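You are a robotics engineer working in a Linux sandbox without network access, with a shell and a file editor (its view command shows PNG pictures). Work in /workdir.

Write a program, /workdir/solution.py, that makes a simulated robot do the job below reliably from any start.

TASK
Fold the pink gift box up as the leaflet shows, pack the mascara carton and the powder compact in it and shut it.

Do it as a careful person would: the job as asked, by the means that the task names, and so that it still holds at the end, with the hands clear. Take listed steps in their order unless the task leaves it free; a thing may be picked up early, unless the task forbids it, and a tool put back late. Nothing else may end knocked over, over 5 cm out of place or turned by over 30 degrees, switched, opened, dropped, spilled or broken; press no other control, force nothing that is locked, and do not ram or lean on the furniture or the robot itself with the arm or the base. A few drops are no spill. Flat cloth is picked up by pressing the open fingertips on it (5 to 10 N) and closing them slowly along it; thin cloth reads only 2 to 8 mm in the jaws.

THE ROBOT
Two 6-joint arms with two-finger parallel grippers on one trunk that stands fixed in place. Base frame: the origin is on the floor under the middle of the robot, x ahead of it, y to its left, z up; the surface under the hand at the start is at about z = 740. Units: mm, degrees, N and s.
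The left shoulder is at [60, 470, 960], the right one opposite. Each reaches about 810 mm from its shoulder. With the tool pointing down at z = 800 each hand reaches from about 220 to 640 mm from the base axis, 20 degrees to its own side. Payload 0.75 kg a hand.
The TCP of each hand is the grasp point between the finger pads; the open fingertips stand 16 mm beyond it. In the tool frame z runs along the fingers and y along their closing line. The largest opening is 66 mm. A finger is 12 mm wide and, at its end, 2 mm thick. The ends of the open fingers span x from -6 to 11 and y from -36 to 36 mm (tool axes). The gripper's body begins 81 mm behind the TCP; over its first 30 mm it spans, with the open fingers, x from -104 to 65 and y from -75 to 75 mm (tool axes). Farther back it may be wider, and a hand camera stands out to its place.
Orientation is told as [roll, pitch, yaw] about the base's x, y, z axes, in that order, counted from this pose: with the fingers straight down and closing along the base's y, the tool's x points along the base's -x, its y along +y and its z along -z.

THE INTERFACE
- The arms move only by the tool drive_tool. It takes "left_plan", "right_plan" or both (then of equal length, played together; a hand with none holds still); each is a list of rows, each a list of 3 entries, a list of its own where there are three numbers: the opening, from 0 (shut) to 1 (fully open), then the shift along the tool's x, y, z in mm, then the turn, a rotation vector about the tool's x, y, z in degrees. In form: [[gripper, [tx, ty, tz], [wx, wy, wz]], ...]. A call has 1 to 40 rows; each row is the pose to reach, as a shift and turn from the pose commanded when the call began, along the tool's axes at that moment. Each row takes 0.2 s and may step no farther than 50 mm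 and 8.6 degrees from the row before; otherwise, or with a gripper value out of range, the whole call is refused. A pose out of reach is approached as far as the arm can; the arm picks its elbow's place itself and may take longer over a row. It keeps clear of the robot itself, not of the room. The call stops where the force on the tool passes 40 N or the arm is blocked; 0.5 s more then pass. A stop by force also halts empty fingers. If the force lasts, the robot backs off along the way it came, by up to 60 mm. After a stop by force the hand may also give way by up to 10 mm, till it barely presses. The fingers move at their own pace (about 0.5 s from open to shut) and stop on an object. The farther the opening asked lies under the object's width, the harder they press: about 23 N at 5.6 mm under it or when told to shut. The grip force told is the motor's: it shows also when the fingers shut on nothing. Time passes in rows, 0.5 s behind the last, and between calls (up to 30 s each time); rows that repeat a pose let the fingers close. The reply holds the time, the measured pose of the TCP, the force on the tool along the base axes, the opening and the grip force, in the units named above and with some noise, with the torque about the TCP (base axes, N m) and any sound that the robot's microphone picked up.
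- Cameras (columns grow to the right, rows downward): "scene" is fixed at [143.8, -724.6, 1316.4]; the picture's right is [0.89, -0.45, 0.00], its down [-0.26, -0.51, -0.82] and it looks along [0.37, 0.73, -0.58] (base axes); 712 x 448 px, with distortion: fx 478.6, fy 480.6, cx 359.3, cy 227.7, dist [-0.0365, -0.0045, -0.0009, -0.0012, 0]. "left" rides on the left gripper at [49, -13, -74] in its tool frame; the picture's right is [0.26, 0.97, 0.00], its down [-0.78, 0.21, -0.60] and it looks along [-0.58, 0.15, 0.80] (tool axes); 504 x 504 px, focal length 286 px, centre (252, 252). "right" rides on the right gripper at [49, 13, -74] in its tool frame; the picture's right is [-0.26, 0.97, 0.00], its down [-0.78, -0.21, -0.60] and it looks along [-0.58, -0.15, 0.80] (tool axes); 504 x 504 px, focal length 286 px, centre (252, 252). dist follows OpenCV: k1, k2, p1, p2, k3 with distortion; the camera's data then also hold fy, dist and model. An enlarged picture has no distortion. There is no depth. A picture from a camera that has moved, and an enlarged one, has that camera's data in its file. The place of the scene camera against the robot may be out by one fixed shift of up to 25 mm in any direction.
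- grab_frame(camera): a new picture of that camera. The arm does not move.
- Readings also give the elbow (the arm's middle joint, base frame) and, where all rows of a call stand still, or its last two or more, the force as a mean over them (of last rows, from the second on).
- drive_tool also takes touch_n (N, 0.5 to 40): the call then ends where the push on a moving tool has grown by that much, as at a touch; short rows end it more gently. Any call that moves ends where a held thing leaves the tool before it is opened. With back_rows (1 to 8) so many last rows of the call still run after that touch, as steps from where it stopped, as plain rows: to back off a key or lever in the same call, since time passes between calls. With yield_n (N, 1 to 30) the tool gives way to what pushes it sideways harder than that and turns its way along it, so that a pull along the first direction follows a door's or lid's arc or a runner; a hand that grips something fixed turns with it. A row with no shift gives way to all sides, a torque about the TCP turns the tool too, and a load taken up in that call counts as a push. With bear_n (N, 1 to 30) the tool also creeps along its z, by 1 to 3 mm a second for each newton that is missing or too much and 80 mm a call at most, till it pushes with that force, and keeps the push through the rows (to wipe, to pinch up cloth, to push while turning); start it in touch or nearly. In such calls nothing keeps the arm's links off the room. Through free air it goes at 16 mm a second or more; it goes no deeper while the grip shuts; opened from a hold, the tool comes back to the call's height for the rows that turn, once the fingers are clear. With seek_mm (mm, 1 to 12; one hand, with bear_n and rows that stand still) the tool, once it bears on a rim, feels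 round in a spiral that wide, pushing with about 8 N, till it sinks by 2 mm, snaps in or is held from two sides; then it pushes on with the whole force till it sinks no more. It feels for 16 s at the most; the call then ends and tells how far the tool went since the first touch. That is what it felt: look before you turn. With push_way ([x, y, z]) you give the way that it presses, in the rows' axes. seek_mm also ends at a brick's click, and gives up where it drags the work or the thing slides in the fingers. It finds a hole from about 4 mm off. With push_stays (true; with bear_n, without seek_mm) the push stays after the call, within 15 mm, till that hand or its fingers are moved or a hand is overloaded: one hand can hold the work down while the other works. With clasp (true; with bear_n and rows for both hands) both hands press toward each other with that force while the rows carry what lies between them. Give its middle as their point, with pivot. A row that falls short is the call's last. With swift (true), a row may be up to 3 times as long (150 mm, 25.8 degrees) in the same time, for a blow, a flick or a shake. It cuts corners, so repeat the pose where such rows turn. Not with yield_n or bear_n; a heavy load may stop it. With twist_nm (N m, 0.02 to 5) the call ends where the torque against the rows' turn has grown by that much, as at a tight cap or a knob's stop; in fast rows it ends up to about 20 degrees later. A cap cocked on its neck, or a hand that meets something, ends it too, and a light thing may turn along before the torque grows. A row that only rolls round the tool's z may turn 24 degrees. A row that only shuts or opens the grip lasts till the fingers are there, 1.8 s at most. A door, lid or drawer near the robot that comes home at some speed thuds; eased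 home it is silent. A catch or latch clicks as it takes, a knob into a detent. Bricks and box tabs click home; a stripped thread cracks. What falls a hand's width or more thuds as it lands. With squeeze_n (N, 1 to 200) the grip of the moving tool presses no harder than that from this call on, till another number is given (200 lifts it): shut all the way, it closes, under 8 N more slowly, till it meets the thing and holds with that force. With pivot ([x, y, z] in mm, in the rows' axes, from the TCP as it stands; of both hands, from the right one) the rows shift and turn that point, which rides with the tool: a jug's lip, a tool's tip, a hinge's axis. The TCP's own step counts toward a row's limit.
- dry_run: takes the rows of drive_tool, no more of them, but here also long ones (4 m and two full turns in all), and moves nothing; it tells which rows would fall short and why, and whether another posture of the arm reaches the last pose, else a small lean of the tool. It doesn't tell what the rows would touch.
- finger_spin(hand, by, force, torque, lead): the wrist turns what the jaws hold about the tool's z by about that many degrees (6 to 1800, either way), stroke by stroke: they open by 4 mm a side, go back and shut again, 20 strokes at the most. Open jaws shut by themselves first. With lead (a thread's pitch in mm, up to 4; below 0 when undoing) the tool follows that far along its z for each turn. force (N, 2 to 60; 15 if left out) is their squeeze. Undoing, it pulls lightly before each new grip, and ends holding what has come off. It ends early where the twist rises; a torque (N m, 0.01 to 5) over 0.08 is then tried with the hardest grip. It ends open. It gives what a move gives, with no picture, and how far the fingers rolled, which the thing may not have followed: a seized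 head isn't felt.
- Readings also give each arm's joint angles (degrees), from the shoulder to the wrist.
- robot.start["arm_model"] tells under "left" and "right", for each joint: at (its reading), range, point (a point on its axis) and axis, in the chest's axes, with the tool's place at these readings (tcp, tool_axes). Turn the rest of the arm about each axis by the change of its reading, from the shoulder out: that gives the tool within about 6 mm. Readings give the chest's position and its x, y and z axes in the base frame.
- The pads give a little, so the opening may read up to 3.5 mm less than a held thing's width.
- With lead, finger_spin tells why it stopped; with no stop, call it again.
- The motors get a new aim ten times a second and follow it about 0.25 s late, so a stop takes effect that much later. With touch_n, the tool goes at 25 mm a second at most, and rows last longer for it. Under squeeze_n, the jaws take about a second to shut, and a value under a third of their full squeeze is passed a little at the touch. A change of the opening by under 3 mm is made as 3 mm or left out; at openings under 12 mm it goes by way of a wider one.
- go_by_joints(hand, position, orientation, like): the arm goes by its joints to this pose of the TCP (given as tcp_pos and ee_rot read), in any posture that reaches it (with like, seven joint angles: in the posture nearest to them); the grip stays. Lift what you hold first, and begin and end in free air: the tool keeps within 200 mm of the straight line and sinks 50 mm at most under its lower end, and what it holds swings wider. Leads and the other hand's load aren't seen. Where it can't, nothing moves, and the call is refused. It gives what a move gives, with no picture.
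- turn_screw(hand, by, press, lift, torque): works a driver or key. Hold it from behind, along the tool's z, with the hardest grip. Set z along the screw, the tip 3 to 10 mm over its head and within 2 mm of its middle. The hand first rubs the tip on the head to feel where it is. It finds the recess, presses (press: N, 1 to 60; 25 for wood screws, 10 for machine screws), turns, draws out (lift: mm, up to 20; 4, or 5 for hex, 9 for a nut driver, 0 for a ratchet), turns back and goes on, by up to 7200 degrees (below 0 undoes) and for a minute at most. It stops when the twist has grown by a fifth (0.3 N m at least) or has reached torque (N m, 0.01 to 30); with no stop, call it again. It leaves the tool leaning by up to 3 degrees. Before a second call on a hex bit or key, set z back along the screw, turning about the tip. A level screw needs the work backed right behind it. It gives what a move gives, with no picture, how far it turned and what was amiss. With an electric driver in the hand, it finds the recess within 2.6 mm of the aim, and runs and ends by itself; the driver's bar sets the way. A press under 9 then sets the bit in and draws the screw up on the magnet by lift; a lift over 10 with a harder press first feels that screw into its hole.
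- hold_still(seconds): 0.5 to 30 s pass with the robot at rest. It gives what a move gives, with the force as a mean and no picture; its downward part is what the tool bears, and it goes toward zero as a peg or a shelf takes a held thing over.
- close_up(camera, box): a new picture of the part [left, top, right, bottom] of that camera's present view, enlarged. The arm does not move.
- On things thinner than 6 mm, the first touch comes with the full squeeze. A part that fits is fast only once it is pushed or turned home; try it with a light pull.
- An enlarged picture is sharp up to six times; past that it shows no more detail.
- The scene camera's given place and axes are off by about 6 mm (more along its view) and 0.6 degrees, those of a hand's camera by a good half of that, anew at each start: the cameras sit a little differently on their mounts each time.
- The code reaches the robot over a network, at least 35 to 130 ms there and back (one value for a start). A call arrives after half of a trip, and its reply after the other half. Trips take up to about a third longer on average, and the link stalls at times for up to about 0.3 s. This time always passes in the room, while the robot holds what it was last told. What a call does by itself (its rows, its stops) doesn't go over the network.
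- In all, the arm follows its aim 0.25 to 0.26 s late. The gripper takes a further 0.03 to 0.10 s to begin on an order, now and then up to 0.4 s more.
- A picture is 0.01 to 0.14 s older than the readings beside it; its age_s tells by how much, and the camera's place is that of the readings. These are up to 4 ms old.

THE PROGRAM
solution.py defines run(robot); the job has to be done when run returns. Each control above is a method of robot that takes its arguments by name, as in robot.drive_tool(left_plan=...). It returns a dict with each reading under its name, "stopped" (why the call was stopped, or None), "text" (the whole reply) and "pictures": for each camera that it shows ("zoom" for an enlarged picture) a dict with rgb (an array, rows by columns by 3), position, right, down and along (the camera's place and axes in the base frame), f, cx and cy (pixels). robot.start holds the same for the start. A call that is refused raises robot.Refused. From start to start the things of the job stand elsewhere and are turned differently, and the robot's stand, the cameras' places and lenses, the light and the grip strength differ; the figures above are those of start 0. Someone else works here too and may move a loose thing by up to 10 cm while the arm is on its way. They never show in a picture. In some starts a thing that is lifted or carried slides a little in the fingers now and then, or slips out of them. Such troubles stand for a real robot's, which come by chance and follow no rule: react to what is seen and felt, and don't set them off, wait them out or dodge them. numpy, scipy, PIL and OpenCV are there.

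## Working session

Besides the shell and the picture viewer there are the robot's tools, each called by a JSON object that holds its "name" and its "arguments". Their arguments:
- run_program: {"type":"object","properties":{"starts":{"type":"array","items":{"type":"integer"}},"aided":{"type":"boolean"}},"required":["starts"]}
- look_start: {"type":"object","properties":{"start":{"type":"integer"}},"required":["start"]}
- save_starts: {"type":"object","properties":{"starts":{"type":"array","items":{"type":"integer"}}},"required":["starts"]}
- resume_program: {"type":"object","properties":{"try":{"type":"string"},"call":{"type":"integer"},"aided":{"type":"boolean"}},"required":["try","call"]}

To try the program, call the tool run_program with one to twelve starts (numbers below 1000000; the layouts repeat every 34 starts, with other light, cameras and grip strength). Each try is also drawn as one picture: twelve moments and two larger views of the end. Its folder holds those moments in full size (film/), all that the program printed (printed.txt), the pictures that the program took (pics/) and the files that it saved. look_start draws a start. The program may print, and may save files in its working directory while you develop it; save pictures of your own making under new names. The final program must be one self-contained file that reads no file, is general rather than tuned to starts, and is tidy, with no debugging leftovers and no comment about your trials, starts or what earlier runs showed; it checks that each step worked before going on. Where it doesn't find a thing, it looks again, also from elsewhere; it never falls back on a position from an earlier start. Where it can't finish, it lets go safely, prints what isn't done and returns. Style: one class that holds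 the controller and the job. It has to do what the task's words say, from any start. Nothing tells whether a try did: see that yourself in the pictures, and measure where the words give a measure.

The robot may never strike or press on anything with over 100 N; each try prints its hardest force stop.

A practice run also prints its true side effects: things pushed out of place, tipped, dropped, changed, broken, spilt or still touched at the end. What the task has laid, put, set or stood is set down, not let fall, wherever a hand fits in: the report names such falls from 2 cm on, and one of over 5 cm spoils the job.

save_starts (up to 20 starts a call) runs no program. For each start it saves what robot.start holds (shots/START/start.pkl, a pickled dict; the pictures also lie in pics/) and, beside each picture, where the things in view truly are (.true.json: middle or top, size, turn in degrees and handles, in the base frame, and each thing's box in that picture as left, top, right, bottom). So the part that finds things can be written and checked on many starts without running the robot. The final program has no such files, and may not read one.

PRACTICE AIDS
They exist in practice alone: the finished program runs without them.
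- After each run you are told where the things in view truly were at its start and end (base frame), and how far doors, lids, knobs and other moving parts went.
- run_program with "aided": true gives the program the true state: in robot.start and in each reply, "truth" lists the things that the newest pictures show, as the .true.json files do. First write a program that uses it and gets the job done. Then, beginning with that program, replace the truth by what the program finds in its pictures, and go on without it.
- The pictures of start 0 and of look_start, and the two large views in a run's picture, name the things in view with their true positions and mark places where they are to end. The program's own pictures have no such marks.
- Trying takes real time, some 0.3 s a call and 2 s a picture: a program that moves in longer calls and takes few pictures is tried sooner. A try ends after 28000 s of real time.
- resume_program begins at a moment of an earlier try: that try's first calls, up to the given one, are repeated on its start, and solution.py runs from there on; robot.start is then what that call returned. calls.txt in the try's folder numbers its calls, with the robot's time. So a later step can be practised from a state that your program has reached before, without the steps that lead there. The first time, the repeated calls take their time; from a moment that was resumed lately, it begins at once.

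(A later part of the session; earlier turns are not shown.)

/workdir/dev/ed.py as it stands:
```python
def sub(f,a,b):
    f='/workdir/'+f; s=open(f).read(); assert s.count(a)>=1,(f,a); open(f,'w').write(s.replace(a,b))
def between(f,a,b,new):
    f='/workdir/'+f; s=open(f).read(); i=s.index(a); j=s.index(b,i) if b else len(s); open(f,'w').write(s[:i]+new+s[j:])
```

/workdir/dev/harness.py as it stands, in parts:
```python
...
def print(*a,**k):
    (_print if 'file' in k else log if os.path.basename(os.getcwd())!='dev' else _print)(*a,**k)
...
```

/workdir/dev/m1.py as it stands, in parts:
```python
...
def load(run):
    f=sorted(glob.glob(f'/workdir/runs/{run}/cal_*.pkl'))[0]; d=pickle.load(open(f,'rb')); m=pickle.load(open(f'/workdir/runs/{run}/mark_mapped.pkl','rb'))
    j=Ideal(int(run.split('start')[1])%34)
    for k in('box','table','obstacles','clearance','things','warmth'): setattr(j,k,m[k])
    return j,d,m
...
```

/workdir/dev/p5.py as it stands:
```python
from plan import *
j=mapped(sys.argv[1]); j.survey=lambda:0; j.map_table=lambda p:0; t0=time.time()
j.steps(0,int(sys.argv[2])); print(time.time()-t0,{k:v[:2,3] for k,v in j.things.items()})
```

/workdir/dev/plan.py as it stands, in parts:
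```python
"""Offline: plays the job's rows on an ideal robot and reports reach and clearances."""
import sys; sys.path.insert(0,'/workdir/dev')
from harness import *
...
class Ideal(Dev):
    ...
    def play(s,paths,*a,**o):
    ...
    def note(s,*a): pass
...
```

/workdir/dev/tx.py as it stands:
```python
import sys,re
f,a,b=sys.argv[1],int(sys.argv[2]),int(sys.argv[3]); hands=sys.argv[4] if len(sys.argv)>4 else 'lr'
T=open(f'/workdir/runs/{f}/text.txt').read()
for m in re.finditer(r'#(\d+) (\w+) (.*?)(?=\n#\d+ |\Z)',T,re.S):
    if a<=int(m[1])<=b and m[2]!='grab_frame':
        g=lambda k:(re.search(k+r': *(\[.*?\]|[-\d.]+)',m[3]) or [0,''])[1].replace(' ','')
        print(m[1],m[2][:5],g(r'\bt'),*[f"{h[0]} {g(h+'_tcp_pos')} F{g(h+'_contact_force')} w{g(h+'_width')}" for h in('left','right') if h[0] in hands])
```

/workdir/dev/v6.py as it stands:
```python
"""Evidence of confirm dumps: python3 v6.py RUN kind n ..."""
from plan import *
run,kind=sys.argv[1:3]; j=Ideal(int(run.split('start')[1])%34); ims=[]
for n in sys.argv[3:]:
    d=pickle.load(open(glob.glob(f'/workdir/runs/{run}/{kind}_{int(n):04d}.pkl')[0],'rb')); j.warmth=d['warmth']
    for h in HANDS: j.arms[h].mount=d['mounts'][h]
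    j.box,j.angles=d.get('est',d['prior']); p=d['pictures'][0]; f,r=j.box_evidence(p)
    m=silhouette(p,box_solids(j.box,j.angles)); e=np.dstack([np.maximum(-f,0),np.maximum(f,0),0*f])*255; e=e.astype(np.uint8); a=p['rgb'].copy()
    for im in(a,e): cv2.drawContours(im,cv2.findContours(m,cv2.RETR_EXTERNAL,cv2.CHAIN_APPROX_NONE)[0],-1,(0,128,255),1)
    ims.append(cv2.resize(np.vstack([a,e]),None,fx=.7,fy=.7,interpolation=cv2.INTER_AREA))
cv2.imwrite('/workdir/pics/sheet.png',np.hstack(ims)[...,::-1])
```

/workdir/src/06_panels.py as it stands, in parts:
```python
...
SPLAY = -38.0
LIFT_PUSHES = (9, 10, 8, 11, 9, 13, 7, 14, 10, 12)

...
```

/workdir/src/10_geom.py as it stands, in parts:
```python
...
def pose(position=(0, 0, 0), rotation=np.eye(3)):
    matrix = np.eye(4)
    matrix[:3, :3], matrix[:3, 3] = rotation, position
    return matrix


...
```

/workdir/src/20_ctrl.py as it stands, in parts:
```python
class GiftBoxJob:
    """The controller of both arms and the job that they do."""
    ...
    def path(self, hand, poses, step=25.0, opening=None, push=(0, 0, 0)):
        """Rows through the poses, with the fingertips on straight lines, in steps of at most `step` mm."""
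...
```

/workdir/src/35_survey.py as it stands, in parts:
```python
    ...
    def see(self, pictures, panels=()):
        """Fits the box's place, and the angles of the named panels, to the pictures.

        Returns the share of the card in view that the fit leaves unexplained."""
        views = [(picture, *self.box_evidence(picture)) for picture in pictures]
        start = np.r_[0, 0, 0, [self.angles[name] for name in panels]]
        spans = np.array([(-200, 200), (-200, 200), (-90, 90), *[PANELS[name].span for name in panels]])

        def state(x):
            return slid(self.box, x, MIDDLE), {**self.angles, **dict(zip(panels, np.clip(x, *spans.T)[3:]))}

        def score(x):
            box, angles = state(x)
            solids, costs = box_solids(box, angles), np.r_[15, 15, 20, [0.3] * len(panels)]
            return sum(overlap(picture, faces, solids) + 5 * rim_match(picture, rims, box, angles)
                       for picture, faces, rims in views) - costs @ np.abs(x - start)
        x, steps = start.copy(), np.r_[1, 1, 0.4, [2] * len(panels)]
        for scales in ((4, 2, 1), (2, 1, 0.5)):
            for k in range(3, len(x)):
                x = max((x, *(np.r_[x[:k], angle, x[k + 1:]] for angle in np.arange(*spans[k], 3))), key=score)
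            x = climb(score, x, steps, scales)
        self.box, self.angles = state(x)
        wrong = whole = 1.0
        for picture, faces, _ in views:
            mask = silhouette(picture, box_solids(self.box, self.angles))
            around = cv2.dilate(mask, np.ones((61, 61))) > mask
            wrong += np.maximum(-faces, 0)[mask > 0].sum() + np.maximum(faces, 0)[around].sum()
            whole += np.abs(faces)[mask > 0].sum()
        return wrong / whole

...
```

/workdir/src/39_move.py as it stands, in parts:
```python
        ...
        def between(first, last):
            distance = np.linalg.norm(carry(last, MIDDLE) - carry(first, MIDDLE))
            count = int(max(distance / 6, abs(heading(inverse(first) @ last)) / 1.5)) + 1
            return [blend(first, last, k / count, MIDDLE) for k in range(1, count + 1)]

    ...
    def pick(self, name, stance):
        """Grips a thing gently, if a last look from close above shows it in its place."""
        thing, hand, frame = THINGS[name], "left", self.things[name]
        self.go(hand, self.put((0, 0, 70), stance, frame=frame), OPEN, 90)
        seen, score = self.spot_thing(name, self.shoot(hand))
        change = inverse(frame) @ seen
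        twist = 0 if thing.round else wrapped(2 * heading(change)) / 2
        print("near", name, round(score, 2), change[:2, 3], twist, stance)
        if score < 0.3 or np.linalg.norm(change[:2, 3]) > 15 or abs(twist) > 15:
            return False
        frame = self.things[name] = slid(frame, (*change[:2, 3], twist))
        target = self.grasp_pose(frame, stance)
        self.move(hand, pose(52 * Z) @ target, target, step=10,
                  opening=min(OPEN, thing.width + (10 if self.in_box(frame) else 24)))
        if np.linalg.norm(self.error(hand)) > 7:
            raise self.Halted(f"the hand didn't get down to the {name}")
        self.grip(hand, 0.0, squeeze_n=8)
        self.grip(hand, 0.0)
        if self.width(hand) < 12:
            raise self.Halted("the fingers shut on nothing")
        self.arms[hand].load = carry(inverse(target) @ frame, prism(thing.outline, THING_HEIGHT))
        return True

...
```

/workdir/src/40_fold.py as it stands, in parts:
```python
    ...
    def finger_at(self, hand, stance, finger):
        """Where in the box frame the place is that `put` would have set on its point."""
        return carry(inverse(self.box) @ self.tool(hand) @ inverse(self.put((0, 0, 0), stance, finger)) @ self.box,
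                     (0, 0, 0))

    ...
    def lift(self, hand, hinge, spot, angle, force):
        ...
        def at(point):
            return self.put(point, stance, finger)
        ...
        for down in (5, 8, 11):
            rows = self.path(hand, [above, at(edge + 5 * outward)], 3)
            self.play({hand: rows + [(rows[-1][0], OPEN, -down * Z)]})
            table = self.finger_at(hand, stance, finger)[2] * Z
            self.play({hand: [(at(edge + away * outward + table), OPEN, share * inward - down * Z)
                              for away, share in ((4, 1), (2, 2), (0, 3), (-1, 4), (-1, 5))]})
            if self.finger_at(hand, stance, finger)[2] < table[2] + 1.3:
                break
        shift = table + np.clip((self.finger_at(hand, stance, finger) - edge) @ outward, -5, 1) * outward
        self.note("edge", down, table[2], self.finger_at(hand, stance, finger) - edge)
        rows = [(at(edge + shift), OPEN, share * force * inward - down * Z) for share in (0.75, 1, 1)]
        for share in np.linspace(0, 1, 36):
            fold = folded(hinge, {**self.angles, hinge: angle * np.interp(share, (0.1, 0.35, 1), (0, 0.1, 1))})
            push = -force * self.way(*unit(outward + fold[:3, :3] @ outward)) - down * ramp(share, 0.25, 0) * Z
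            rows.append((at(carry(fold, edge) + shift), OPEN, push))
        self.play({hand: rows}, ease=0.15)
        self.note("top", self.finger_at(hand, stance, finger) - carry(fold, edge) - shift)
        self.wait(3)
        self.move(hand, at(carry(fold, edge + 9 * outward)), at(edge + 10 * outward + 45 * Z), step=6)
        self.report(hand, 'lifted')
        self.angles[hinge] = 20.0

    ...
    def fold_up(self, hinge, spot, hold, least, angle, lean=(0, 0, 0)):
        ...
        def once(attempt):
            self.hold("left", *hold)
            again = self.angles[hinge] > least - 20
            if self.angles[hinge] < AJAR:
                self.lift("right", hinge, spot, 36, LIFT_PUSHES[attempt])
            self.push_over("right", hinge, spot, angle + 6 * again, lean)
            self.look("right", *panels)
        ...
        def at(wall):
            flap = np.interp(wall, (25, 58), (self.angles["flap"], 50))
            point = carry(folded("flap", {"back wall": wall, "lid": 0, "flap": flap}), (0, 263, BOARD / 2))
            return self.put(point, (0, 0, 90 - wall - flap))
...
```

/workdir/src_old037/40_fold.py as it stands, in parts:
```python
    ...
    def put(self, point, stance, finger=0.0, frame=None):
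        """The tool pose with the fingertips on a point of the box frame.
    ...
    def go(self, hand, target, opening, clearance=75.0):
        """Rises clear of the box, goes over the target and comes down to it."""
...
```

```bash
cd /workdir; for s in 22 26 12 23 15; do echo "--- $s"; sed -n '/== mark lay_out/,/== mark fold_sides/p' runs/050_start$s/log.txt | grep -E "edge|top|lifted" | sed -E 's/ tip [^|]*\|/ |/' | paste - - - | sed 's/  */ /g' | cut -c1-150; done; python3 dev/tx.py 050_start12 199 206 r
```

```text
--- 22
 edge 5 0.2 [0.2 1.4 0.4]	 top [13.3 -5.4 -8.5]	102 r lifted | fs=2 box 380,-78,180 d=3,-0,-1.1 
 edge 5 0.1 [0.1 0.9 0.3]	 top [ 1.9 3.6 -2.6]	138 r lifted | fs=15 box 378,-78,178 d=1,-1,-1.5 
 edge 5 1.2 [-0. 1.5 1.3]	 top [-10.4 2. 1.4]	199 r lifted | ns=2 box 401,-80,180 d=-1,-0,0.8 
 edge 5 1.0 [-0.3 1.3 1.5]	 top [-2.5 2.8 -1.3]	218 r lifted | ns=16 box 402,-79,181 d=-2,-1,1.2 
--- 26
 edge 5 -0.3 [-0.1 1.4 0.1]	 top [13.1 -6.3 -8.7]	143 r lifted | fs=5 box 388,-85,177 d=3,0,-1.6 
 edge 5 -0.0 [ 1.2 0.3 -0.1]	 top [ 2.4 1.3 -3.3]	176 r lifted | fs=16 box 387,-84,176 d=1,-1,-0.8 
 edge 5 -1.3 [-0. 1. -1.2]	 top [ 0.1 1.4 -2. ]	222 r lifted | ns=14 box 397,-81,179 d=0,-1,0.4 
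--- 12
 edge 5 -2.2 [ 1.1 2. -1.8]	 top [13.4 -5.5 -9.2]	205 r lifted | box 398,-80,180 d=2,-0,-1.0 
 edge 5 -2.0 [ 0.2 0.1 -2. ]	 top [ 2.1 4.1 -4.2]	252 r lifted | fs=12 box 394,-80,178 d=2,-0,-3.0 
 edge 5 -0.7 [ 1.5 0.1 -0.7]	 top [-0.9 1.4 -1. ]	329 r lifted | ns=15 box 398,-80,179 d=-0,-1,0.4 
--- 23
 edge 5 -0.1 [ 0.9 1. -0.2]	 top [12.8 -6.2 -7.1]	186 r lifted | fs=8 box 399,-80,177 d=3,-2,-1.7 
 edge 5 -0.3 [ 1.7 0.4 -0.1]	 top [ 3.5 0.6 -3.3]	222 r lifted | fs=18 box 398,-80,176 d=1,-1,-1.7 
 edge 5 -0.4 [-0.4 0.5 -0.1]	 top [-0.6 0.9 -1.4]	288 r lifted | ns=14 box 402,-82,179 d=-1,-1,0.4 
--- 15
 edge 5 -0.0 [-0.3 0.7 0.1]	 top [ 2.5 3.5 -2.3]	157 r lifted | fs=14 box 397,-75,177 d=2,0,-0.9 
 edge 5 -3.6 [-0.3 0.9 -3.6]	 top [ 0.2 1.4 -1.9]	204 r lifted | ns=14 box 398,-75,179 d=-0,-0,1.0 
199 drive 339.5 r [509.1,-135.0,841.6] F[-11.0,-6.8,0.4] w65.6
200 drive 341.1 r [508.2,-135.4,768.7] F[-9.4,-6.8,1.7] w65.6
201 drive 342.7 r [510.1,-134.8,761.4] F[2.3,2.2,12.2] w64.0
202 drive 344.3 r [505.1,-134.5,761.6] F[11.6,3.5,6.4] w65.9
203 drive 352.7 r [482.4,-127.4,785.8] F[10.8,7.7,-3.9] w65.6
204 hold_ 356.3 r [481.1,-127.4,786.1] F[12.7,8.3,-3.0] w65.6
205 drive 357.9 r [515.8,-132.7,810.6] F[-12.2,-8.4,0.1] w65.6
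```

```bash
cd /workdir; sed -n '/== mark mapped/,/^drag/p' runs/050_start23/log.txt | cut -c1-140; sed -n '/== mark mapped/,/^drag/p' runs/050_start12/log.txt | cut -c1-140; sed -n '/== mark fold_lid_flaps/,/== mark pack/p' runs/050_start12/log.txt | cut -c1-140;  sed -n '/== mark raised/,$p' runs/050_start15/log.txt | cut -c1-140
```

```text
== mark mapped call 31 t 44.6 real 35
33 powder  l score 0.86 [344. 153.] d [-2.7 -2. ] 53 z 749.0 tilt 0
36 powder  l score 0.86 [344. 153.] d [-3.2 -2. ] 53 z 749.0 tilt 0
near powder compact 0.8580905758907266 [-0.5  0. ] 0 (120, 0, 0) (90, 0, 0)
the powder compact is in the way: the fingers shut on nothing
50 see r   |  box 453,-105,124 d=0,0,-0.6 
53 powder  l score 0.88 [326.  68.] d [-1.2 -2. ] 56 z 749.0 tilt 0
56 powder  l score 0.86 [325.  68.] d [-2.2 -2.5] 56 z 749.0 tilt 0
near powder compact 0.8583964032929171 [-1.  -0.5] 0 (120, 0, 0) (90, 0, 0)
68 powder  l score 0.85 [347. 226.] d [-3.2 -1. ] 86 z 749.0 tilt 0
drag {'l': (108, -95), 'r': (0, 160)} 453,-100,125 > 411,-80,170
== mark mapped call 31 t 44.4 real 37
33 powder  l score 0.76 [306. 116.] d [ 0.4 -0.5] -30 z 749.0 tilt 0
36 powder  l score 0.77 [309. 135.] d [ -4.6 -29.5] -27 z 749.0 tilt 0
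near powder compact 0.7681858335872933 [ 3. 19.] 0 (150, 0, 0) (90, 0, 0)
39 powder  l score 0.79 [316. 180.] d [-0.6  0.5] -26 z 749.0 tilt 0
42 powder  l score 0.78 [314. 180.] d [-2.6  0. ] -26 z 749.0 tilt 0
near powder compact 0.7813045353459257 [-2.  -0.5] 0 (120, 0, 0) (90, 0, 0)
54 powder  l score 0.77 [305. 226.] d [-0.6  0.5] 4 z 749.0 tilt 0
drag {'l': (-55, 215), 'r': (0, -40)} 431,-116,346 > 356,-110,301
== mark fold_lid_flaps call 564 t 1075.0 real 1083
567 mascara l score 0.98 [587. 252.] d [-1.   1.2] 0 z 749.0 tilt 0
570 mascara l score 0.00 [586. 251.] d [-1.9  0.5] 0 z 749.0 tilt 0
near mascara carton 0.0 [0.4 1. ] 0.0 (0, 0, 0) (0, 0, 0)
573 mascara l score 0.98 [586. 252.] d [-1.4  1.4] 0 z 749.0 tilt 0
576 mascara l score 0.99 [586. 251.] d [-1.9  0.5] 0 z 749.0 tilt 0
near mascara carton 0.9854218556779881 [-0.1  1. ] 0.0 (0, 0, 0) (0, 0, 0)
588 mascara l score 0.90 [386.  62.] d [ 2.9 -1. ] 0 z 752.0 tilt 0
590 powder  l score 0.76 [306. 226.] d [-0.1 -0.5] 4 z 749.0 tilt 0
593 powder  l score 0.81 [304. 224.] d [-2.1 -2. ] 4 z 749.0 tilt 0
near powder compact 0.8067267163638067 [-2.  -1.5] 0 (90, 0, 0) (270, 0, 0)
605 powder  l score 0.63 [383. 111.] d [ 2.4 -2.5] 4 z 752.0 tilt 0
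607 mascara l score 0.91 [384.  62.] d [ 1.9 -1. ] 0 z 752.0 tilt 0
609 powder  l score 0.64 [383. 111.] d [ 2.4 -2.5] 4 z 752.0 tilt 0
== mark pack_both call 609 t 1141.8 real 1130
== mark raised call 552 t 1068.6 real 1024
557 r upright tip -1,75,91 err -1,1,-1 F 4,7,2 w 14 | bw=88 fbe=90 lid=4 nbe=90 box 389,0,181 d=-0,0,0.8 
559 r over tip -3,51,66 err -3,-0,4 F 5,4,5 w 51 | bw=90 fw=90 lid=51 box 389,1,181 d=-0,-1,0.8 
562 l flap in tip -1,-49,99 err -1,-2,0 F 5,-8,3 w 0 | flap=104 fw=90 lid=54 box 389,1,181 d=-0,-1,0.8 
564 l tucked tip -1,-59,63 err -1,-3,-3 F 1,-2,3 w 0 | bw=86 flap=95 lid=75 box 389,1,181 d=-0,-1,0.8 
567 l home tip 0,-46,58 err 0,-4,-4 F -1,3,4 w 0 | bw=88 fs=89 fw=93 flap=87 lid=93 nw=94 box 390,0,180 d=-1,0,-0.2 
577 see l lid~92 bw~88  |  box 390,0,180 d=-1,-1,-0.2 
== mark shut call 578 t 1128.4 real 1094
```

```bash
cd /workdir/dev; cat > /tmp/e.py <<'E'
import sys; sys.path.insert(0,'/workdir/dev')
from ed import *
sub('src/39_move.py',"self.go(hand, self.put((0, 0, 70), stance, frame=frame), OPEN, 90)","self.go(hand, self.put((0, 0, 75), stance, frame=frame) @ pose(15 * X), OPEN, 90)")
sub('src/39_move.py',"place = self.things","place = self.things") if 0 else 0
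f='src/40_fold.py'
between(f,"        shift = table + np.clip","        for share in np.linspace(0, 1, 36)",'''        shift = table
        for shares in ((), (0.75, 1, 1)):
            if shares:
                self.play({hand: [(at(edge + shift), OPEN, share * force * inward - down * Z) for share in shares]})
            shift = table + np.clip((self.finger_at(hand, stance, finger) - edge) @ outward, -7, 1) * outward
            self.note("edge", down, table[2], self.finger_at(hand, stance, finger) - edge)
        rows = []
''')
sub('src/06_panels.py',"LIFT_PUSHES = (9, 10, 8, 11, 9, 13, 7, 14, 10, 12)","LIFT_PUSHES = (9.5, 10.5, 9, 12, 10, 13, 8, 14, 10, 12)")
sub('src/35_survey.py',"        x, steps = start.copy(), np.r_[1, 1, 0.4, [2] * len(panels)]","        x, steps = max(start, 0 * start, key=score), np.r_[1, 1, 0.4, [2] * len(panels)]")
E
python3 /tmp/e.py; python3 - <<'E'
from plan import *
for f in ['050_start22/see_0117','050_start26/see_0155','050_start12/see_0217','050_start12/see_0231','050_start12/see_0264','050_start23/see_0201','050_start23/see_0237']:
    d=pickle.load(open(f'/workdir/runs/{f}.pkl','rb')); j=Ideal(int(f.split('start')[1].split('/')[0])%34); j.warmth=d['warmth']
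    for h in HANDS: j.arms[h].mount=d['mounts'][h]
    j.box,j.angles=d['prior']; q=GiftBoxJob.see(j,d['pictures'],d['panels']); print(f,'%.3f'%q,[round(j.angles[k]) for k in d['panels']],d['truth']['pink gift box left side']['now'])
E
python3 v6.py 050_start12 see 217 264
```

```text
050_start22/see_0117 0.010 [41, -2, 11] 1.5
050_start26/see_0155 0.005 [41, 1, 30] 4.3
050_start12/see_0217 0.008 [36, -2, 25] 0.0
050_start12/see_0231 0.008 [39, -4, 28] 0.0
050_start12/see_0264 0.006 [24, 0, 20] 12.3
050_start23/see_0201 0.003 [35, -1, 28] 6.6
050_start23/see_0237 0.004 [86, -8, -8] 85.0
```

View /workdir/pics/sheet.png

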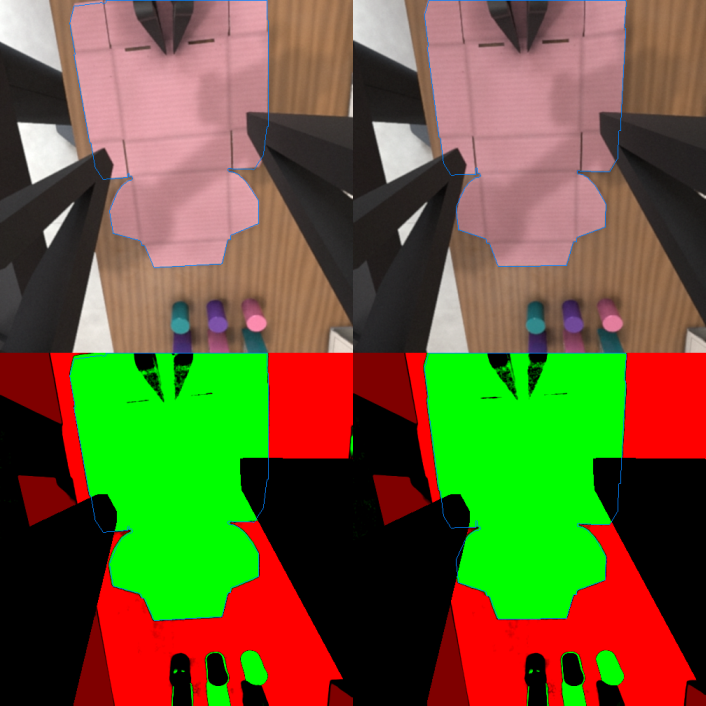

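```bash
cd /workdir/dev; cat > /tmp/e.py <<'E'
import sys; sys.path.insert(0,'/workdir/dev')
from ed import *
sub('src/35_survey.py',"max(start, 0 * start, key=score)","start.copy()")
f='src/40_fold.py'
sub(f,"""            again = self.angles[hinge] > least - 20
            if self.angles[hinge] < AJAR:
""","""            again = self.angles[hinge] > 0.75 * least
            if not again:
""")
E
python3 /tmp/e.py; sed -n '/def lift/,/def push_over/p' ../src/40_fold.py; python3 p5.py 038_start26 9 | tail -8
```

```text
    def lift(self, hand, hinge, spot, angle, force):
        """Raises a flat panel by the friction of a finger that pushes against its free edge, so that it stays ajar."""
        outward = PANELS[hinge].outward
        edge, inward = np.array([*spot, 0]), -self.way(*outward)
        stance, finger = self.upright(hand, outward, 5)

        def at(point):
            return self.put(point, stance, finger)
        above = at(edge + 5 * outward + 7 * Z)
        self.go(hand, above, OPEN)
        for down in (5, 8, 11):
            rows = self.path(hand, [above, at(edge + 5 * outward)], 3)
            self.play({hand: rows + [(rows[-1][0], OPEN, -down * Z)]})
            table = self.finger_at(hand, stance, finger)[2] * Z
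            self.play({hand: [(at(edge + away * outward + table), OPEN, share * inward - down * Z)
                              for away, share in ((4, 1), (2, 2), (0, 3), (-1, 4), (-1, 5))]})
            if self.finger_at(hand, stance, finger)[2] < table[2] + 1.3:
                break
        shift = table
        for shares in ((), (0.75, 1, 1)):
            if shares:
                self.play({hand: [(at(edge + shift), OPEN, share * force * inward - down * Z) for share in shares]})
            shift = table + np.clip((self.finger_at(hand, stance, finger) - edge) @ outward, -7, 1) * outward
            self.note("edge", down, table[2], self.finger_at(hand, stance, finger) - edge)
        rows = []
        for share in np.linspace(0, 1, 36):
            fold = folded(hinge, {**self.angles, hinge: angle * np.interp(share, (0.1, 0.35, 1), (0, 0.1, 1))})
            push = -force * self.way(*unit(outward + fold[:3, :3] @ outward)) - down * ramp(share, 0.25, 0) * Z
            rows.append((at(carry(fold, edge) + shift), OPEN, push))
        self.play({hand: rows}, ease=0.15)
        self.note("top", self.finger_at(hand, stance, finger) - carry(fold, edge) - shift)
        self.wait(3)
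        self.move(hand, at(carry(fold, edge + 9 * outward)), at(edge + 10 * outward + 45 * Z), step=6)
        self.report(hand, 'lifted')
        self.angles[hinge] = 20.0

    def push_over(self, hand, hinge, spot, angle, lean):
mascara carton range=8l2 obst=16l[542 207 967]
near powder compact 1 [0. 0.] 0 (180, 12, 0)
powder compact obst=-20l[578 239 951]
== pack_both 2920 
== raised 3212 
== shut 3447 
DONE 0.0 {}
18.829391479492188 {'mascara carton': array([388.,  57.]), 'powder compact': array([388., 106.])}
```

```bash
cd /workdir/dev; cat > /tmp/e.py <<'E'
import sys; sys.path.insert(0,'/workdir/dev')
from ed import *
f='src/40_fold.py'
between(f,"        shift = table\n","        for share in np.linspace(0, 1, 36)",'''        self.note("edge", down, table[2], self.finger_at(hand, stance, finger) - edge)
        self.play({hand: [(at(edge + contact()), OPEN, share * force * inward - down * Z) for share in (0.75, 1, 1)]})
        self.note("full", self.finger_at(hand, stance, finger) - edge)
        rows, shift = [], contact()
''')
sub(f,"""            return self.put(point, stance, finger)
        above =""","""            return self.put(point, stance, finger)

        def contact():
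            return table + np.clip((self.finger_at(hand, stance, finger) - edge) @ outward, -7, 1) * outward
        above =""")
E
python3 /tmp/e.py; python3 p5.py 038_start26 1 | tail -3
```

```text
== fold_sides 921 
DONE 0.0 {}
5.97354531288147 {'mascara carton': array([512., 156.]), 'powder compact': array([584., 164.])}
```

{"name": "run_program", "arguments": {"starts": [7,8,13,23,26,20], "aided": true}}

```text
start 7: the program ran to its end; ended at 1086 s after 503 calls; force stops 0; side effects: giftbox is still touched; picture: runs/051_start7/film.png
truly, at the start (base frame, mm): pink gift box middle [349.0, -140.0, 741.0], turned 173.0 degrees; mascara carton middle [576.0, 140.0, 749.0], turned 120.0 degrees; pink gift box inside top [348.0, -141.0, 743.0], turned 173.0 degrees; powder compact middle [418.0, 94.0, 749.0], turned -113.0 degrees; pink gift box back wall middle [337.0, -233.0, 741.0], turned to -0.0 degrees (shut 90.0, open 0.0); pink gift box left back ear middle [445.0, -245.0, 741.0], turned to 0.0 degrees (shut 90.0, open 0.0); pink gift box lid middle [325.0, -321.0, 741.0], turned to -0.0 degrees (shut 90.0, open 0.0); pink gift box left side middle [457.0, -153.0, 741.0], turned to -0.0 degrees (shut 90.0, open 0.0); pink gift box right back ear middle [229.0, -217.0, 741.0], turned to 0.0 degrees (shut 90.0, open 0.0); pink gift box left lid wing middle [422.0, -337.0, 741.0], turned to 0.0 degrees (shut 90.0, open 0.0); nail buffer block middle [252.0, 870.0, 785.0], turned -90.0 degrees; pink gift box right side middle [240.0, -126.0, 741.0], turned to -0.0 degrees (shut 90.0, open 0.0); pink gift box right lid wing middle [228.0, -312.0, 741.0], turned to 0.0 degrees (shut 90.0, open 0.0); pink gift box front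 wall middle [361.0, -46.0, 741.0], turned to -0.0 degrees (shut 90.0, open 0.0); pink gift box lid flap middle [315.0, -405.0, 741.0], turned to 0.0 degrees (shut 90.0, open 0.0); gift box leaflet middle [640.0, -152.0, 873.0], turned -88.0 degrees
truly, at the end (base frame, mm): pink gift box middle [335.0, -36.0, 741.0], turned 179.0 degrees; mascara carton middle [576.0, 140.0, 749.0], turned 120.0 degrees; pink gift box inside top [335.0, -38.0, 743.0], turned 179.0 degrees; powder compact middle [481.0, 164.0, 749.0], turned -139.0 degrees; pink gift box back wall middle [333.0, -130.0, 741.0], turned to 0.0 degrees (shut 90.0, open 0.0); pink gift box right back ear middle [275.0, -99.0, 774.0], turned to 87.9 degrees (shut 90.0, open 0.0); pink gift box left back ear middle [395.0, -101.0, 777.0], turned to 88.5 degrees (shut 90.0, open 0.0); pink gift box right side middle [248.0, -34.0, 769.0], turned to 79.1 degrees (shut 90.0, open 0.0); pink gift box lid middle [331.0, -219.0, 741.0], turned to -0.0 degrees (shut 90.0, open 0.0); pink gift box left side middle [424.0, -38.0, 768.0], turned to 72.6 degrees (shut 90.0, open 0.0); pink gift box right front ear middle [278.0, 30.0, 774.0], turned to 86.0 degrees (shut 90.0, open 0.0); pink gift box left front ear middle [397.0, 25.0, 777.0], turned to 91.7 degrees (shut 90.0, open 0.0); pink gift box right lid wing middle [233.0, -220.0, 742.0], turned to 0.0 degrees (shut 90.0, open 0.0); pink gift box left lid wing middle [428.0, -224.0, 742.0], turned to 0.0 degrees (shut 90.0, open 0.0); pink gift box front wall middle [336.0, 58.0, 741.0], turned to -0.0 degrees (shut 90.0, open 0.0); pink gift box wall top middle [337.0, 89.0, 742.0], turned to 0.1 degrees (shut 90.0, open 0.0)
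truly, parts that move: pink gift box back wall turns from 90 (shut) to 0 (open) degrees: -0 at the start, -0 to -0 on the way, 0 at the end; pink gift box left back ear turns from 90 (shut) to 0 (open) degrees: 0 at the start, -26.5 to 151.5 on the way, 88.5 at the end; pink gift box lid turns from 90 (shut) to 0 (open) degrees: -0 at the start, -0 to -0 on the way, -0 at the end; pink gift box left side turns from 90 (shut) to 0 (open) degrees: -0 at the start, -0 to 145.9 on the way, 72.6 at the end; pink gift box right back ear turns from 90 (shut) to 0 (open) degrees: 0 at the start, -41.3 to 150.6 on the way, 87.9 at the end; pink gift box left lid wing turns from 90 (shut) to 0 (open) degrees: 0 at the start, 0 to 0 on the way, 0 at the end; pink gift box right side turns from 90 (shut) to 0 (open) degrees: -0 at the start, -0 to 150.3 on the way, 79.1 at the end; pink gift box right lid wing turns from 90 (shut) to 0 (open) degrees: 0 at the start, 0 to 0 on the way, 0 at the end
FAILED Stuck("the front wall isn't up")

start 8: the program ran to its end; ended at 1212 s after 615 calls; force stops 0; side effects: charm leaflet was pushed out of place; picture: runs/051_start8/film.png
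truly, at the start (base frame, mm): pink gift box middle [445.0, -58.0, 741.0], turned 158.0 degrees; mascara carton middle [600.0, 162.0, 749.0], turned -52.0 degrees; pink gift box inside top [445.0, -60.0, 743.0], turned 158.0 degrees; powder compact middle [361.0, 198.0, 749.0], turned -68.0 degrees; nail buffer block middle [352.0, 920.0, 785.0], turned -90.0 degrees; pink gift box right back ear middle [309.0, -103.0, 741.0], turned to 0.0 degrees (shut 90.0, open 0.0); pink gift box right lid wing middle [285.0, -194.0, 741.0], turned to 0.0 degrees (shut 90.0, open 0.0); pink gift box right side middle [344.0, -17.0, 741.0], turned to -0.0 degrees (shut 90.0, open 0.0); pink gift box back wall middle [410.0, -146.0, 741.0], turned to -0.0 degrees (shut 90.0, open 0.0); pink gift box lid middle [376.0, -228.0, 741.0], turned to -0.0 degrees (shut 90.0, open 0.0); pink polish bottle middle [352.0, 990.0, 775.0], turned -90.0 degrees; pink gift box right front ear middle [379.0, 68.0, 741.0], turned to -0.0 degrees (shut 90.0, open 0.0); pink gift box lid flap middle [345.0, -306.0, 741.0], turned to 0.0 degrees (shut 90.0, open 0.0); charm pin middle [526.0, 510.0, 813.0], turned -90.0 degrees; pink gift box front wall middle [481.0, 29.0, 741.0], turned to -0.0 degrees (shut 90.0, open 0.0); pink gift box left back ear middle [511.0, -185.0, 741.0], turned to 0.0 degrees (shut 90.0, open 0.0)
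truly, at the end (base frame, mm): pink gift box middle [384.0, 3.0, 741.0], turned -179.0 degrees; pink gift box inside top [384.0, 1.0, 743.0], turned -179.0 degrees; gold flat bead middle [456.0, 360.0, 750.0], turned -90.0 degrees; pink gift box wall top middle [383.0, 66.0, 797.0], turned to 85.0 degrees (shut 90.0, open 0.0); pink gift box right back ear middle [334.0, -62.0, 769.0], turned to 89.5 degrees (shut 90.0, open 0.0); teal round bead middle [456.0, 410.0, 753.0], turned -90.0 degrees; pink gift box front wall middle [383.0, 69.0, 769.0], turned to 89.5 degrees (shut 90.0, open 0.0); pink gift box back wall middle [386.0, -65.0, 769.0], turned to 87.8 degrees (shut 90.0, open 0.0); pink gift box inner wall middle [383.0, 62.0, 770.0], turned to 94.3 degrees (shut 90.0, open 0.0); pink gift box lid flap middle [383.0, 58.0, 770.0], turned to 85.8 degrees (shut 90.0, open 0.0); yellow square bead middle [506.0, 360.0, 752.0], turned -90.0 degrees; white round bead middle [506.0, 410.0, 753.0], turned -90.0 degrees; pink gift box lid middle [385.0, -4.0, 794.0], turned to 94.0 degrees (shut 90.0, open 0.0); pink gift box right lid wing middle [310.0, -4.0, 774.0], turned to 95.6 degrees (shut 90.0, open 0.0); teal bottle cap middle [431.0, -515.0, 758.0], turned -90.0 degrees; pink gift box right side middle [303.0, 1.0, 769.0], turned to 89.9 degrees (shut 90.0, open 0.0)
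truly, parts that move: pink gift box right back ear turns from 90 (shut) to 0 (open) degrees: 0 at the start, -42.4 to 148.8 on the way, 89.5 at the end; pink gift box right lid wing turns from 90 (shut) to 0 (open) degrees: 0 at the start, 0 to 162.5 on the way, 95.6 at the end; pink gift box right side turns from 90 (shut) to 0 (open) degrees: -0 at the start, -0 to 150.5 on the way, 89.9 at the end; pink gift box back wall turns from 90 (shut) to 0 (open) degrees: -0 at the start, -0.6 to 90.5 on the way, 87.8 at the end; pink gift box lid turns from 90 (shut) to 0 (open) degrees: -0 at the start, -0.2 to 94 on the way, 94 at the end; pink gift box right front ear turns from 90 (shut) to 0 (open) degrees: -0 at the start, -42.4 to 149.6 on the way, 89.6 at the end; pink gift box lid flap turns from 90 (shut) to 0 (open) degrees: 0 at the start, 0 to 104.9 on the way, 85.8 at the end; pink gift box front wall turns from 90 (shut) to 0 (open) degrees: -0 at the start, -0 to 90.4 on the way, 89.5 at the end
DONE 1211.8 {'nbe': 90, 'nw': 96, 'ns': 90, 'bw': 88, 'lid': 94, 'nfe': 90, 'flap': 86, 'fw': 96, 'fbe': 90, 'wt': 85, 'iw': 94, 'fs': 90, 'ffe': 90}

start 13: the program ran to its end; ended at 891 s after 478 calls; force stops 1, the hardest at 40 N; side effects: none; picture: runs/051_start13/film.png
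truly, at the start (base frame, mm): pink gift box middle [480.0, -159.0, 741.0], turned -173.0 degrees; mascara carton middle [567.0, 86.0, 749.0], turned 170.0 degrees; pink gift box inside top [480.0, -161.0, 743.0], turned -173.0 degrees; powder compact middle [446.0, 130.0, 749.0], turned 54.0 degrees; gold flat bead middle [406.0, 310.0, 750.0], turned -90.0 degrees; yellow square bead middle [456.0, 310.0, 752.0], turned -90.0 degrees; pink gift box right side middle [372.0, -173.0, 741.0], turned to -0.0 degrees (shut 90.0, open 0.0); pink gift box right back ear middle [384.0, -265.0, 741.0], turned to 0.0 degrees (shut 90.0, open 0.0); pink square bead middle [506.0, 310.0, 752.0], turned -90.0 degrees; teal round bead middle [406.0, 360.0, 753.0], turned -90.0 degrees; white round bead middle [456.0, 360.0, 753.0], turned -90.0 degrees; pink gift box inner wall middle [460.0, -5.0, 741.0], turned to -0.0 degrees (shut 90.0, open 0.0); pink gift box right front ear middle [360.0, -82.0, 741.0], turned to -0.0 degrees (shut 90.0, open 0.0); charm ring middle [506.0, 360.0, 762.0], turned -90.0 degrees; pink gift box back wall middle [492.0, -253.0, 741.0], turned to -0.0 degrees (shut 90.0, open 0.0); pink gift box right lid wing middle [408.0, -357.0, 741.0], turned to 0.0 degrees (shut 90.0, open 0.0)
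truly, at the end (base frame, mm): pink gift box middle [389.0, -35.0, 742.0], turned -178.0 degrees; mascara carton middle [567.0, 86.0, 749.0], turned 170.0 degrees; pink gift box inside top [389.0, -37.0, 743.0], turned -178.0 degrees; powder compact middle [519.0, 197.0, 749.0], turned -66.0 degrees; pink gift box inner wall middle [386.0, 41.0, 802.0], turned to 72.0 degrees (shut 90.0, open 0.0); pink gift box wall top middle [385.0, 65.0, 788.0], turned to 33.1 degrees (shut 90.0, open 0.0); pink gift box left front ear middle [441.0, 30.0, 771.0], turned to 89.6 degrees (shut 90.0, open 0.0); pink gift box right front ear middle [332.0, 26.0, 771.0], turned to 88.9 degrees (shut 90.0, open 0.0); pink gift box left side middle [473.0, -32.0, 769.0], turned to 86.2 degrees (shut 90.0, open 0.0); pink gift box right side middle [306.0, -39.0, 769.0], turned to 85.3 degrees (shut 90.0, open 0.0); pink gift box left back ear middle [446.0, -99.0, 771.0], turned to 84.7 degrees (shut 90.0, open 0.0); pink gift box front wall middle [386.0, 48.0, 763.0], turned to 51.9 degrees (shut 90.0, open 0.0); pink gift box right back ear middle [337.0, -106.0, 771.0], turned to 79.7 degrees (shut 90.0, open 0.0); pink gift box back wall middle [393.0, -129.0, 742.0], turned to 0.1 degrees (shut 90.0, open 0.0); gold flat bead middle [406.0, 310.0, 750.0], turned -90.0 degrees; teal round bead middle [406.0, 360.0, 753.0], turned -90.0 degrees
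truly, parts that move: pink gift box right side turns from 90 (shut) to 0 (open) degrees: -0 at the start, -0 to 148.5 on the way, 85.3 at the end; pink gift box right back ear turns from 90 (shut) to 0 (open) degrees: 0 at the start, -34.9 to 147 on the way, 79.7 at the end; pink gift box inner wall turns from 90 (shut) to 0 (open) degrees: -0 at the start, -0.5 to 122.7 on the way, 72 at the end; pink gift box right front ear turns from 90 (shut) to 0 (open) degrees: -0 at the start, -34.9 to 152 on the way, 88.9 at the end; pink gift box back wall turns from 90 (shut) to 0 (open) degrees: -0 at the start, -0.5 to 8.5 on the way, 0.1 at the end; pink gift box right lid wing turns from 90 (shut) to 0 (open) degrees: 0 at the start, 0 to 0 on the way, 0 at the end; pink gift box lid turns from 90 (shut) to 0 (open) degrees: -0 at the start, -0.4 to 0.6 on the way, -0.2 at the end; pink gift box wall top turns from 90 (shut) to 0 (open) degrees: -0 at the start, -0 to 66.5 on the way, 33.1 at the end
FAILED Stuck("the inner wall's tabs aren't in their slots")

start 23: the program ran to its end; ended at 1130 s after 587 calls; force stops 0; side effects: none; picture: runs/051_start23/film.png
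truly, at the start (base frame, mm): pink gift box middle [453.0, -105.0, 741.0], turned 124.0 degrees; mascara carton middle [627.0, 163.0, 749.0], turned -5.0 degrees; pink gift box inside top [451.0, -106.0, 743.0], turned 124.0 degrees; powder compact middle [348.0, 150.0, 749.0], turned -143.0 degrees; pink gift box left back ear middle [437.0, -247.0, 741.0], turned to 0.0 degrees (shut 90.0, open 0.0); pink gift box back wall middle [375.0, -158.0, 741.0], turned to -0.0 degrees (shut 90.0, open 0.0); pink gift box left side middle [514.0, -196.0, 741.0], turned to -0.0 degrees (shut 90.0, open 0.0); pink gift box left lid wing middle [353.0, -290.0, 741.0], turned to 0.0 degrees (shut 90.0, open 0.0); pink gift box lid middle [301.0, -207.0, 741.0], turned to -0.0 degrees (shut 90.0, open 0.0); pink gift box left front ear middle [590.0, -144.0, 741.0], turned to -0.0 degrees (shut 90.0, open 0.0); pink gift box right back ear middle [315.0, -66.0, 741.0], turned to 0.0 degrees (shut 90.0, open 0.0); pink gift box front wall middle [531.0, -52.0, 741.0], turned to -0.0 degrees (shut 90.0, open 0.0); pink gift box lid flap middle [231.0, -254.0, 741.0], turned to 0.0 degrees (shut 90.0, open 0.0); pink gift box right lid wing middle [244.0, -128.0, 741.0], turned to 0.0 degrees (shut 90.0, open 0.0); pink gift box right side middle [392.0, -14.0, 741.0], turned to -0.0 degrees (shut 90.0, open 0.0); pink gift box wall top middle [557.0, -35.0, 741.0], turned to -0.0 degrees (shut 90.0, open 0.0)
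truly, at the end (base frame, mm): pink gift box middle [388.0, 90.0, 742.0], turned 179.0 degrees; mascara carton middle [387.0, 57.0, 752.0], turned 90.0 degrees; pink gift box inside top [388.0, 89.0, 743.0], turned 179.0 degrees; bag charm leaflet middle [753.0, 511.0, 873.0], turned -82.0 degrees; charm ring middle [506.0, 410.0, 762.0], turned -90.0 degrees; pink square bead middle [506.0, 360.0, 752.0], turned -90.0 degrees; white round bead middle [456.0, 410.0, 753.0], turned -90.0 degrees; yellow square bead middle [456.0, 360.0, 752.0], turned -90.0 degrees; pink gift box lid flap middle [384.0, -165.0, 762.0], turned to 60.9 degrees (shut 90.0, open 0.0); teal round bead middle [406.0, 410.0, 753.0], turned -90.0 degrees; gold flat bead middle [406.0, 360.0, 750.0], turned -90.0 degrees; pink gift box right lid wing middle [310.0, -95.0, 762.0], turned to 95.2 degrees (shut 90.0, open 0.0); pink gift box lid middle [385.0, -93.0, 741.0], turned to -0.0 degrees (shut 90.0, open 0.0); pink gift box left lid wing middle [459.0, -97.0, 762.0], turned to 97.7 degrees (shut 90.0, open 0.0); teal bottle cap middle [381.0, -515.0, 758.0], turned -90.0 degrees; purple bottle cap middle [446.0, -515.0, 758.0], turned -90.0 degrees
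truly, parts that move: pink gift box left back ear turns from 90 (shut) to 0 (open) degrees: 0 at the start, -24.2 to 151.7 on the way, 88.4 at the end; pink gift box back wall turns from 90 (shut) to 0 (open) degrees: -0 at the start, -0.9 to 1.5 on the way, -0 at the end; pink gift box left side turns from 90 (shut) to 0 (open) degrees: -0 at the start, -0 to 145.1 on the way, 88.9 at the end; pink gift box left lid wing turns from 90 (shut) to 0 (open) degrees: 0 at the start, 0 to 167.5 on the way, 97.7 at the end; pink gift box lid turns from 90 (shut) to 0 (open) degrees: -0 at the start, -0.3 to 0.3 on the way, -0 at the end; pink gift box left front ear turns from 90 (shut) to 0 (open) degrees: -0 at the start, -24.2 to 158.6 on the way, 89.6 at the end; pink gift box right back ear turns from 90 (shut) to 0 (open) degrees: 0 at the start, -28.7 to 148.7 on the way, 86.7 at the end; pink gift box front wall turns from 90 (shut) to 0 (open) degrees: -0 at the start, -0 to 90.5 on the way, 89.5 at the end
FAILED Stuck("the powder compact isn't packed")

start 26: the program ran to its end; ended at 1045 s after 590 calls; force stops 1, the hardest at 40 N; side effects: none; picture: runs/051_start26/film.png
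truly, at the start (base frame, mm): pink gift box middle [402.0, -263.0, 741.0], turned 160.0 degrees; mascara carton middle [445.0, 82.0, 749.0], turned 180.0 degrees; pink gift box inside top [401.0, -264.0, 743.0], turned 160.0 degrees; powder compact middle [297.0, 9.0, 749.0], turned 60.0 degrees; pink gift box left back ear middle [473.0, -386.0, 741.0], turned to 0.0 degrees (shut 90.0, open 0.0); pink gift box left side middle [505.0, -299.0, 741.0], turned to -0.0 degrees (shut 90.0, open 0.0); pink gift box back wall middle [370.0, -351.0, 741.0], turned to -0.0 degrees (shut 90.0, open 0.0); pink gift box left lid wing middle [431.0, -471.0, 741.0], turned to 0.0 degrees (shut 90.0, open 0.0); pink gift box lid middle [340.0, -435.0, 741.0], turned to -0.0 degrees (shut 90.0, open 0.0); pink gift box left front ear middle [536.0, -212.0, 741.0], turned to -0.0 degrees (shut 90.0, open 0.0); gift box leaflet middle [706.0, -289.0, 873.0], turned -74.0 degrees; pink gift box front wall middle [434.0, -174.0, 741.0], turned to -0.0 degrees (shut 90.0, open 0.0); pink gift box right back ear middle [268.0, -313.0, 741.0], turned to 0.0 degrees (shut 90.0, open 0.0); pink gift box right side middle [299.0, -226.0, 741.0], turned to -0.0 degrees (shut 90.0, open 0.0); pink gift box wall top middle [444.0, -145.0, 741.0], turned to -0.0 degrees (shut 90.0, open 0.0); pink gift box right lid wing middle [247.0, -405.0, 741.0], turned to 0.0 degrees (shut 90.0, open 0.0)
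truly, at the end (base frame, mm): pink gift box middle [376.0, -68.0, 742.0], turned -178.0 degrees; mascara carton middle [513.0, 156.0, 749.0], turned 180.0 degrees; pink gift box inside top [376.0, -70.0, 743.0], turned -178.0 degrees; powder compact middle [582.0, 162.0, 749.0], turned -60.0 degrees; pink gift box left back ear middle [433.0, -131.0, 771.0], turned to 86.5 degrees (shut 90.0, open 0.0); pink gift box right back ear middle [325.0, -136.0, 770.0], turned to 84.8 degrees (shut 90.0, open 0.0); pink gift box inner wall middle [373.0, -2.0, 804.0], turned to 70.0 degrees (shut 90.0, open 0.0); pink gift box left side middle [460.0, -65.0, 769.0], turned to 85.0 degrees (shut 90.0, open 0.0); pink gift box right side middle [293.0, -71.0, 769.0], turned to 87.2 degrees (shut 90.0, open 0.0); pink gift box back wall middle [379.0, -162.0, 742.0], turned to 0.0 degrees (shut 90.0, open 0.0); pink gift box wall top middle [372.0, 25.0, 793.0], turned to 33.6 degrees (shut 90.0, open 0.0); pink gift box left front ear middle [428.0, -2.0, 771.0], turned to 88.9 degrees (shut 90.0, open 0.0); pink gift box right front ear middle [320.0, -6.0, 770.0], turned to 89.0 degrees (shut 90.0, open 0.0); pink gift box front wall middle [373.0, 12.0, 766.0], turned to 61.1 degrees (shut 90.0, open 0.0); pink gift box lid middle [383.0, -251.0, 742.0], turned to -0.0 degrees (shut 90.0, open 0.0); teal round bead middle [356.0, 310.0, 753.0], turned -90.0 degrees
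truly, parts that move: pink gift box left back ear turns from 90 (shut) to 0 (open) degrees: 0 at the start, -19.7 to 149.5 on the way, 86.5 at the end; pink gift box left side turns from 90 (shut) to 0 (open) degrees: -0 at the start, -0 to 143.4 on the way, 85 at the end; pink gift box back wall turns from 90 (shut) to 0 (open) degrees: -0 at the start, -0 to 0.2 on the way, 0 at the end; pink gift box left lid wing turns from 90 (shut) to 0 (open) degrees: 0 at the start, 0 to 0.1 on the way, 0.1 at the end; pink gift box lid turns from 90 (shut) to 0 (open) degrees: -0 at the start, -0.1 to -0 on the way, -0 at the end; pink gift box left front ear turns from 90 (shut) to 0 (open) degrees: -0 at the start, -19.8 to 156.6 on the way, 88.9 at the end; pink gift box front wall turns from 90 (shut) to 0 (open) degrees: -0 at the start, -0 to 112.5 on the way, 61.1 at the end; pink gift box right back ear turns from 90 (shut) to 0 (open) degrees: 0 at the start, -27.9 to 150.3 on the way, 84.8 at the end
FAILED Stuck("the box isn't in its place")

start 20: the program ran to its end; ended at 1102 s after 560 calls; force stops 1, the hardest at 40 N; side effects: charm leaflet was pushed out of place; picture: runs/051_start20/film.png
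truly, at the start (base frame, mm): pink gift box middle [414.0, -19.0, 741.0], turned 152.0 degrees; mascara carton middle [403.0, 320.0, 749.0], turned 153.0 degrees; pink gift box inside top [413.0, -21.0, 743.0], turned 152.0 degrees; powder compact middle [276.0, 198.0, 749.0], turned -86.0 degrees; pink square bead middle [456.0, 410.0, 752.0], turned -90.0 degrees; yellow square bead middle [406.0, 410.0, 752.0], turned -90.0 degrees; gold flat bead middle [356.0, 410.0, 750.0], turned -90.0 degrees; charm ring middle [456.0, 460.0, 762.0], turned -90.0 degrees; white round bead middle [406.0, 460.0, 753.0], turned -90.0 degrees; teal round bead middle [356.0, 460.0, 753.0], turned -90.0 degrees; pink gift box right back ear middle [275.0, -51.0, 741.0], turned to 0.0 degrees (shut 90.0, open 0.0); pink gift box right side middle [317.0, 32.0, 741.0], turned to -0.0 degrees (shut 90.0, open 0.0); pink gift box inner wall middle [486.0, 119.0, 741.0], turned to -0.0 degrees (shut 90.0, open 0.0); pink gift box back wall middle [370.0, -103.0, 741.0], turned to -0.0 degrees (shut 90.0, open 0.0); pink gift box right front ear middle [360.0, 113.0, 741.0], turned to -0.0 degrees (shut 90.0, open 0.0); pink gift box right lid wing middle [241.0, -139.0, 741.0], turned to 0.0 degrees (shut 90.0, open 0.0)
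truly, at the end (base frame, mm): pink gift box middle [387.0, 103.0, 742.0], turned 176.0 degrees; mascara carton middle [384.0, 67.0, 752.0], turned -93.0 degrees; pink gift box inside top [386.0, 101.0, 743.0], turned 176.0 degrees; powder compact middle [232.0, 135.0, 749.0], turned -89.0 degrees; bag charm leaflet middle [720.0, 614.0, 873.0], turned -64.0 degrees; charm ring middle [456.0, 460.0, 762.0], turned -90.0 degrees; pink square bead middle [456.0, 410.0, 752.0], turned -90.0 degrees; charm pin middle [426.0, 560.0, 813.0], turned -90.0 degrees; white round bead middle [406.0, 460.0, 753.0], turned -90.0 degrees; pink gift box lid flap middle [369.0, -153.0, 762.0], turned to 60.7 degrees (shut 90.0, open 0.0); yellow square bead middle [406.0, 410.0, 752.0], turned -90.0 degrees; teal bottle cap middle [331.0, -465.0, 758.0], turned -90.0 degrees; pink gift box right lid wing middle [299.0, -78.0, 762.0], turned to 94.9 degrees (shut 90.0, open 0.0); purple bottle cap middle [396.0, -465.0, 758.0], turned -90.0 degrees; teal round bead middle [356.0, 460.0, 753.0], turned -90.0 degrees; gold flat bead middle [356.0, 410.0, 750.0], turned -90.0 degrees
truly, parts that move: pink gift box right back ear turns from 90 (shut) to 0 (open) degrees: 0 at the start, -29.2 to 149.3 on the way, 86.9 at the end; pink gift box right side turns from 90 (shut) to 0 (open) degrees: -0 at the start, -0 to 147.3 on the way, 90 at the end; pink gift box inner wall turns from 90 (shut) to 0 (open) degrees: -0 at the start, -0.1 to 110.3 on the way, 98.8 at the end; pink gift box back wall turns from 90 (shut) to 0 (open) degrees: -0 at the start, -0.6 to 1.7 on the way, 0 at the end; pink gift box right front ear turns from 90 (shut) to 0 (open) degrees: -0 at the start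, -29.3 to 150.6 on the way, 89.6 at the end; pink gift box right lid wing turns from 90 (shut) to 0 (open) degrees: 0 at the start, 0 to 160.9 on the way, 94.9 at the end; pink gift box lid turns from 90 (shut) to 0 (open) degrees: -0 at the start, -0 to 0.2 on the way, -0 at the end; pink gift box lid flap turns from 90 (shut) to 0 (open) degrees: 0 at the start, 0 to 106.3 on the way, 60.7 at the end
FAILED Stuck("the powder compact isn't packed")
```

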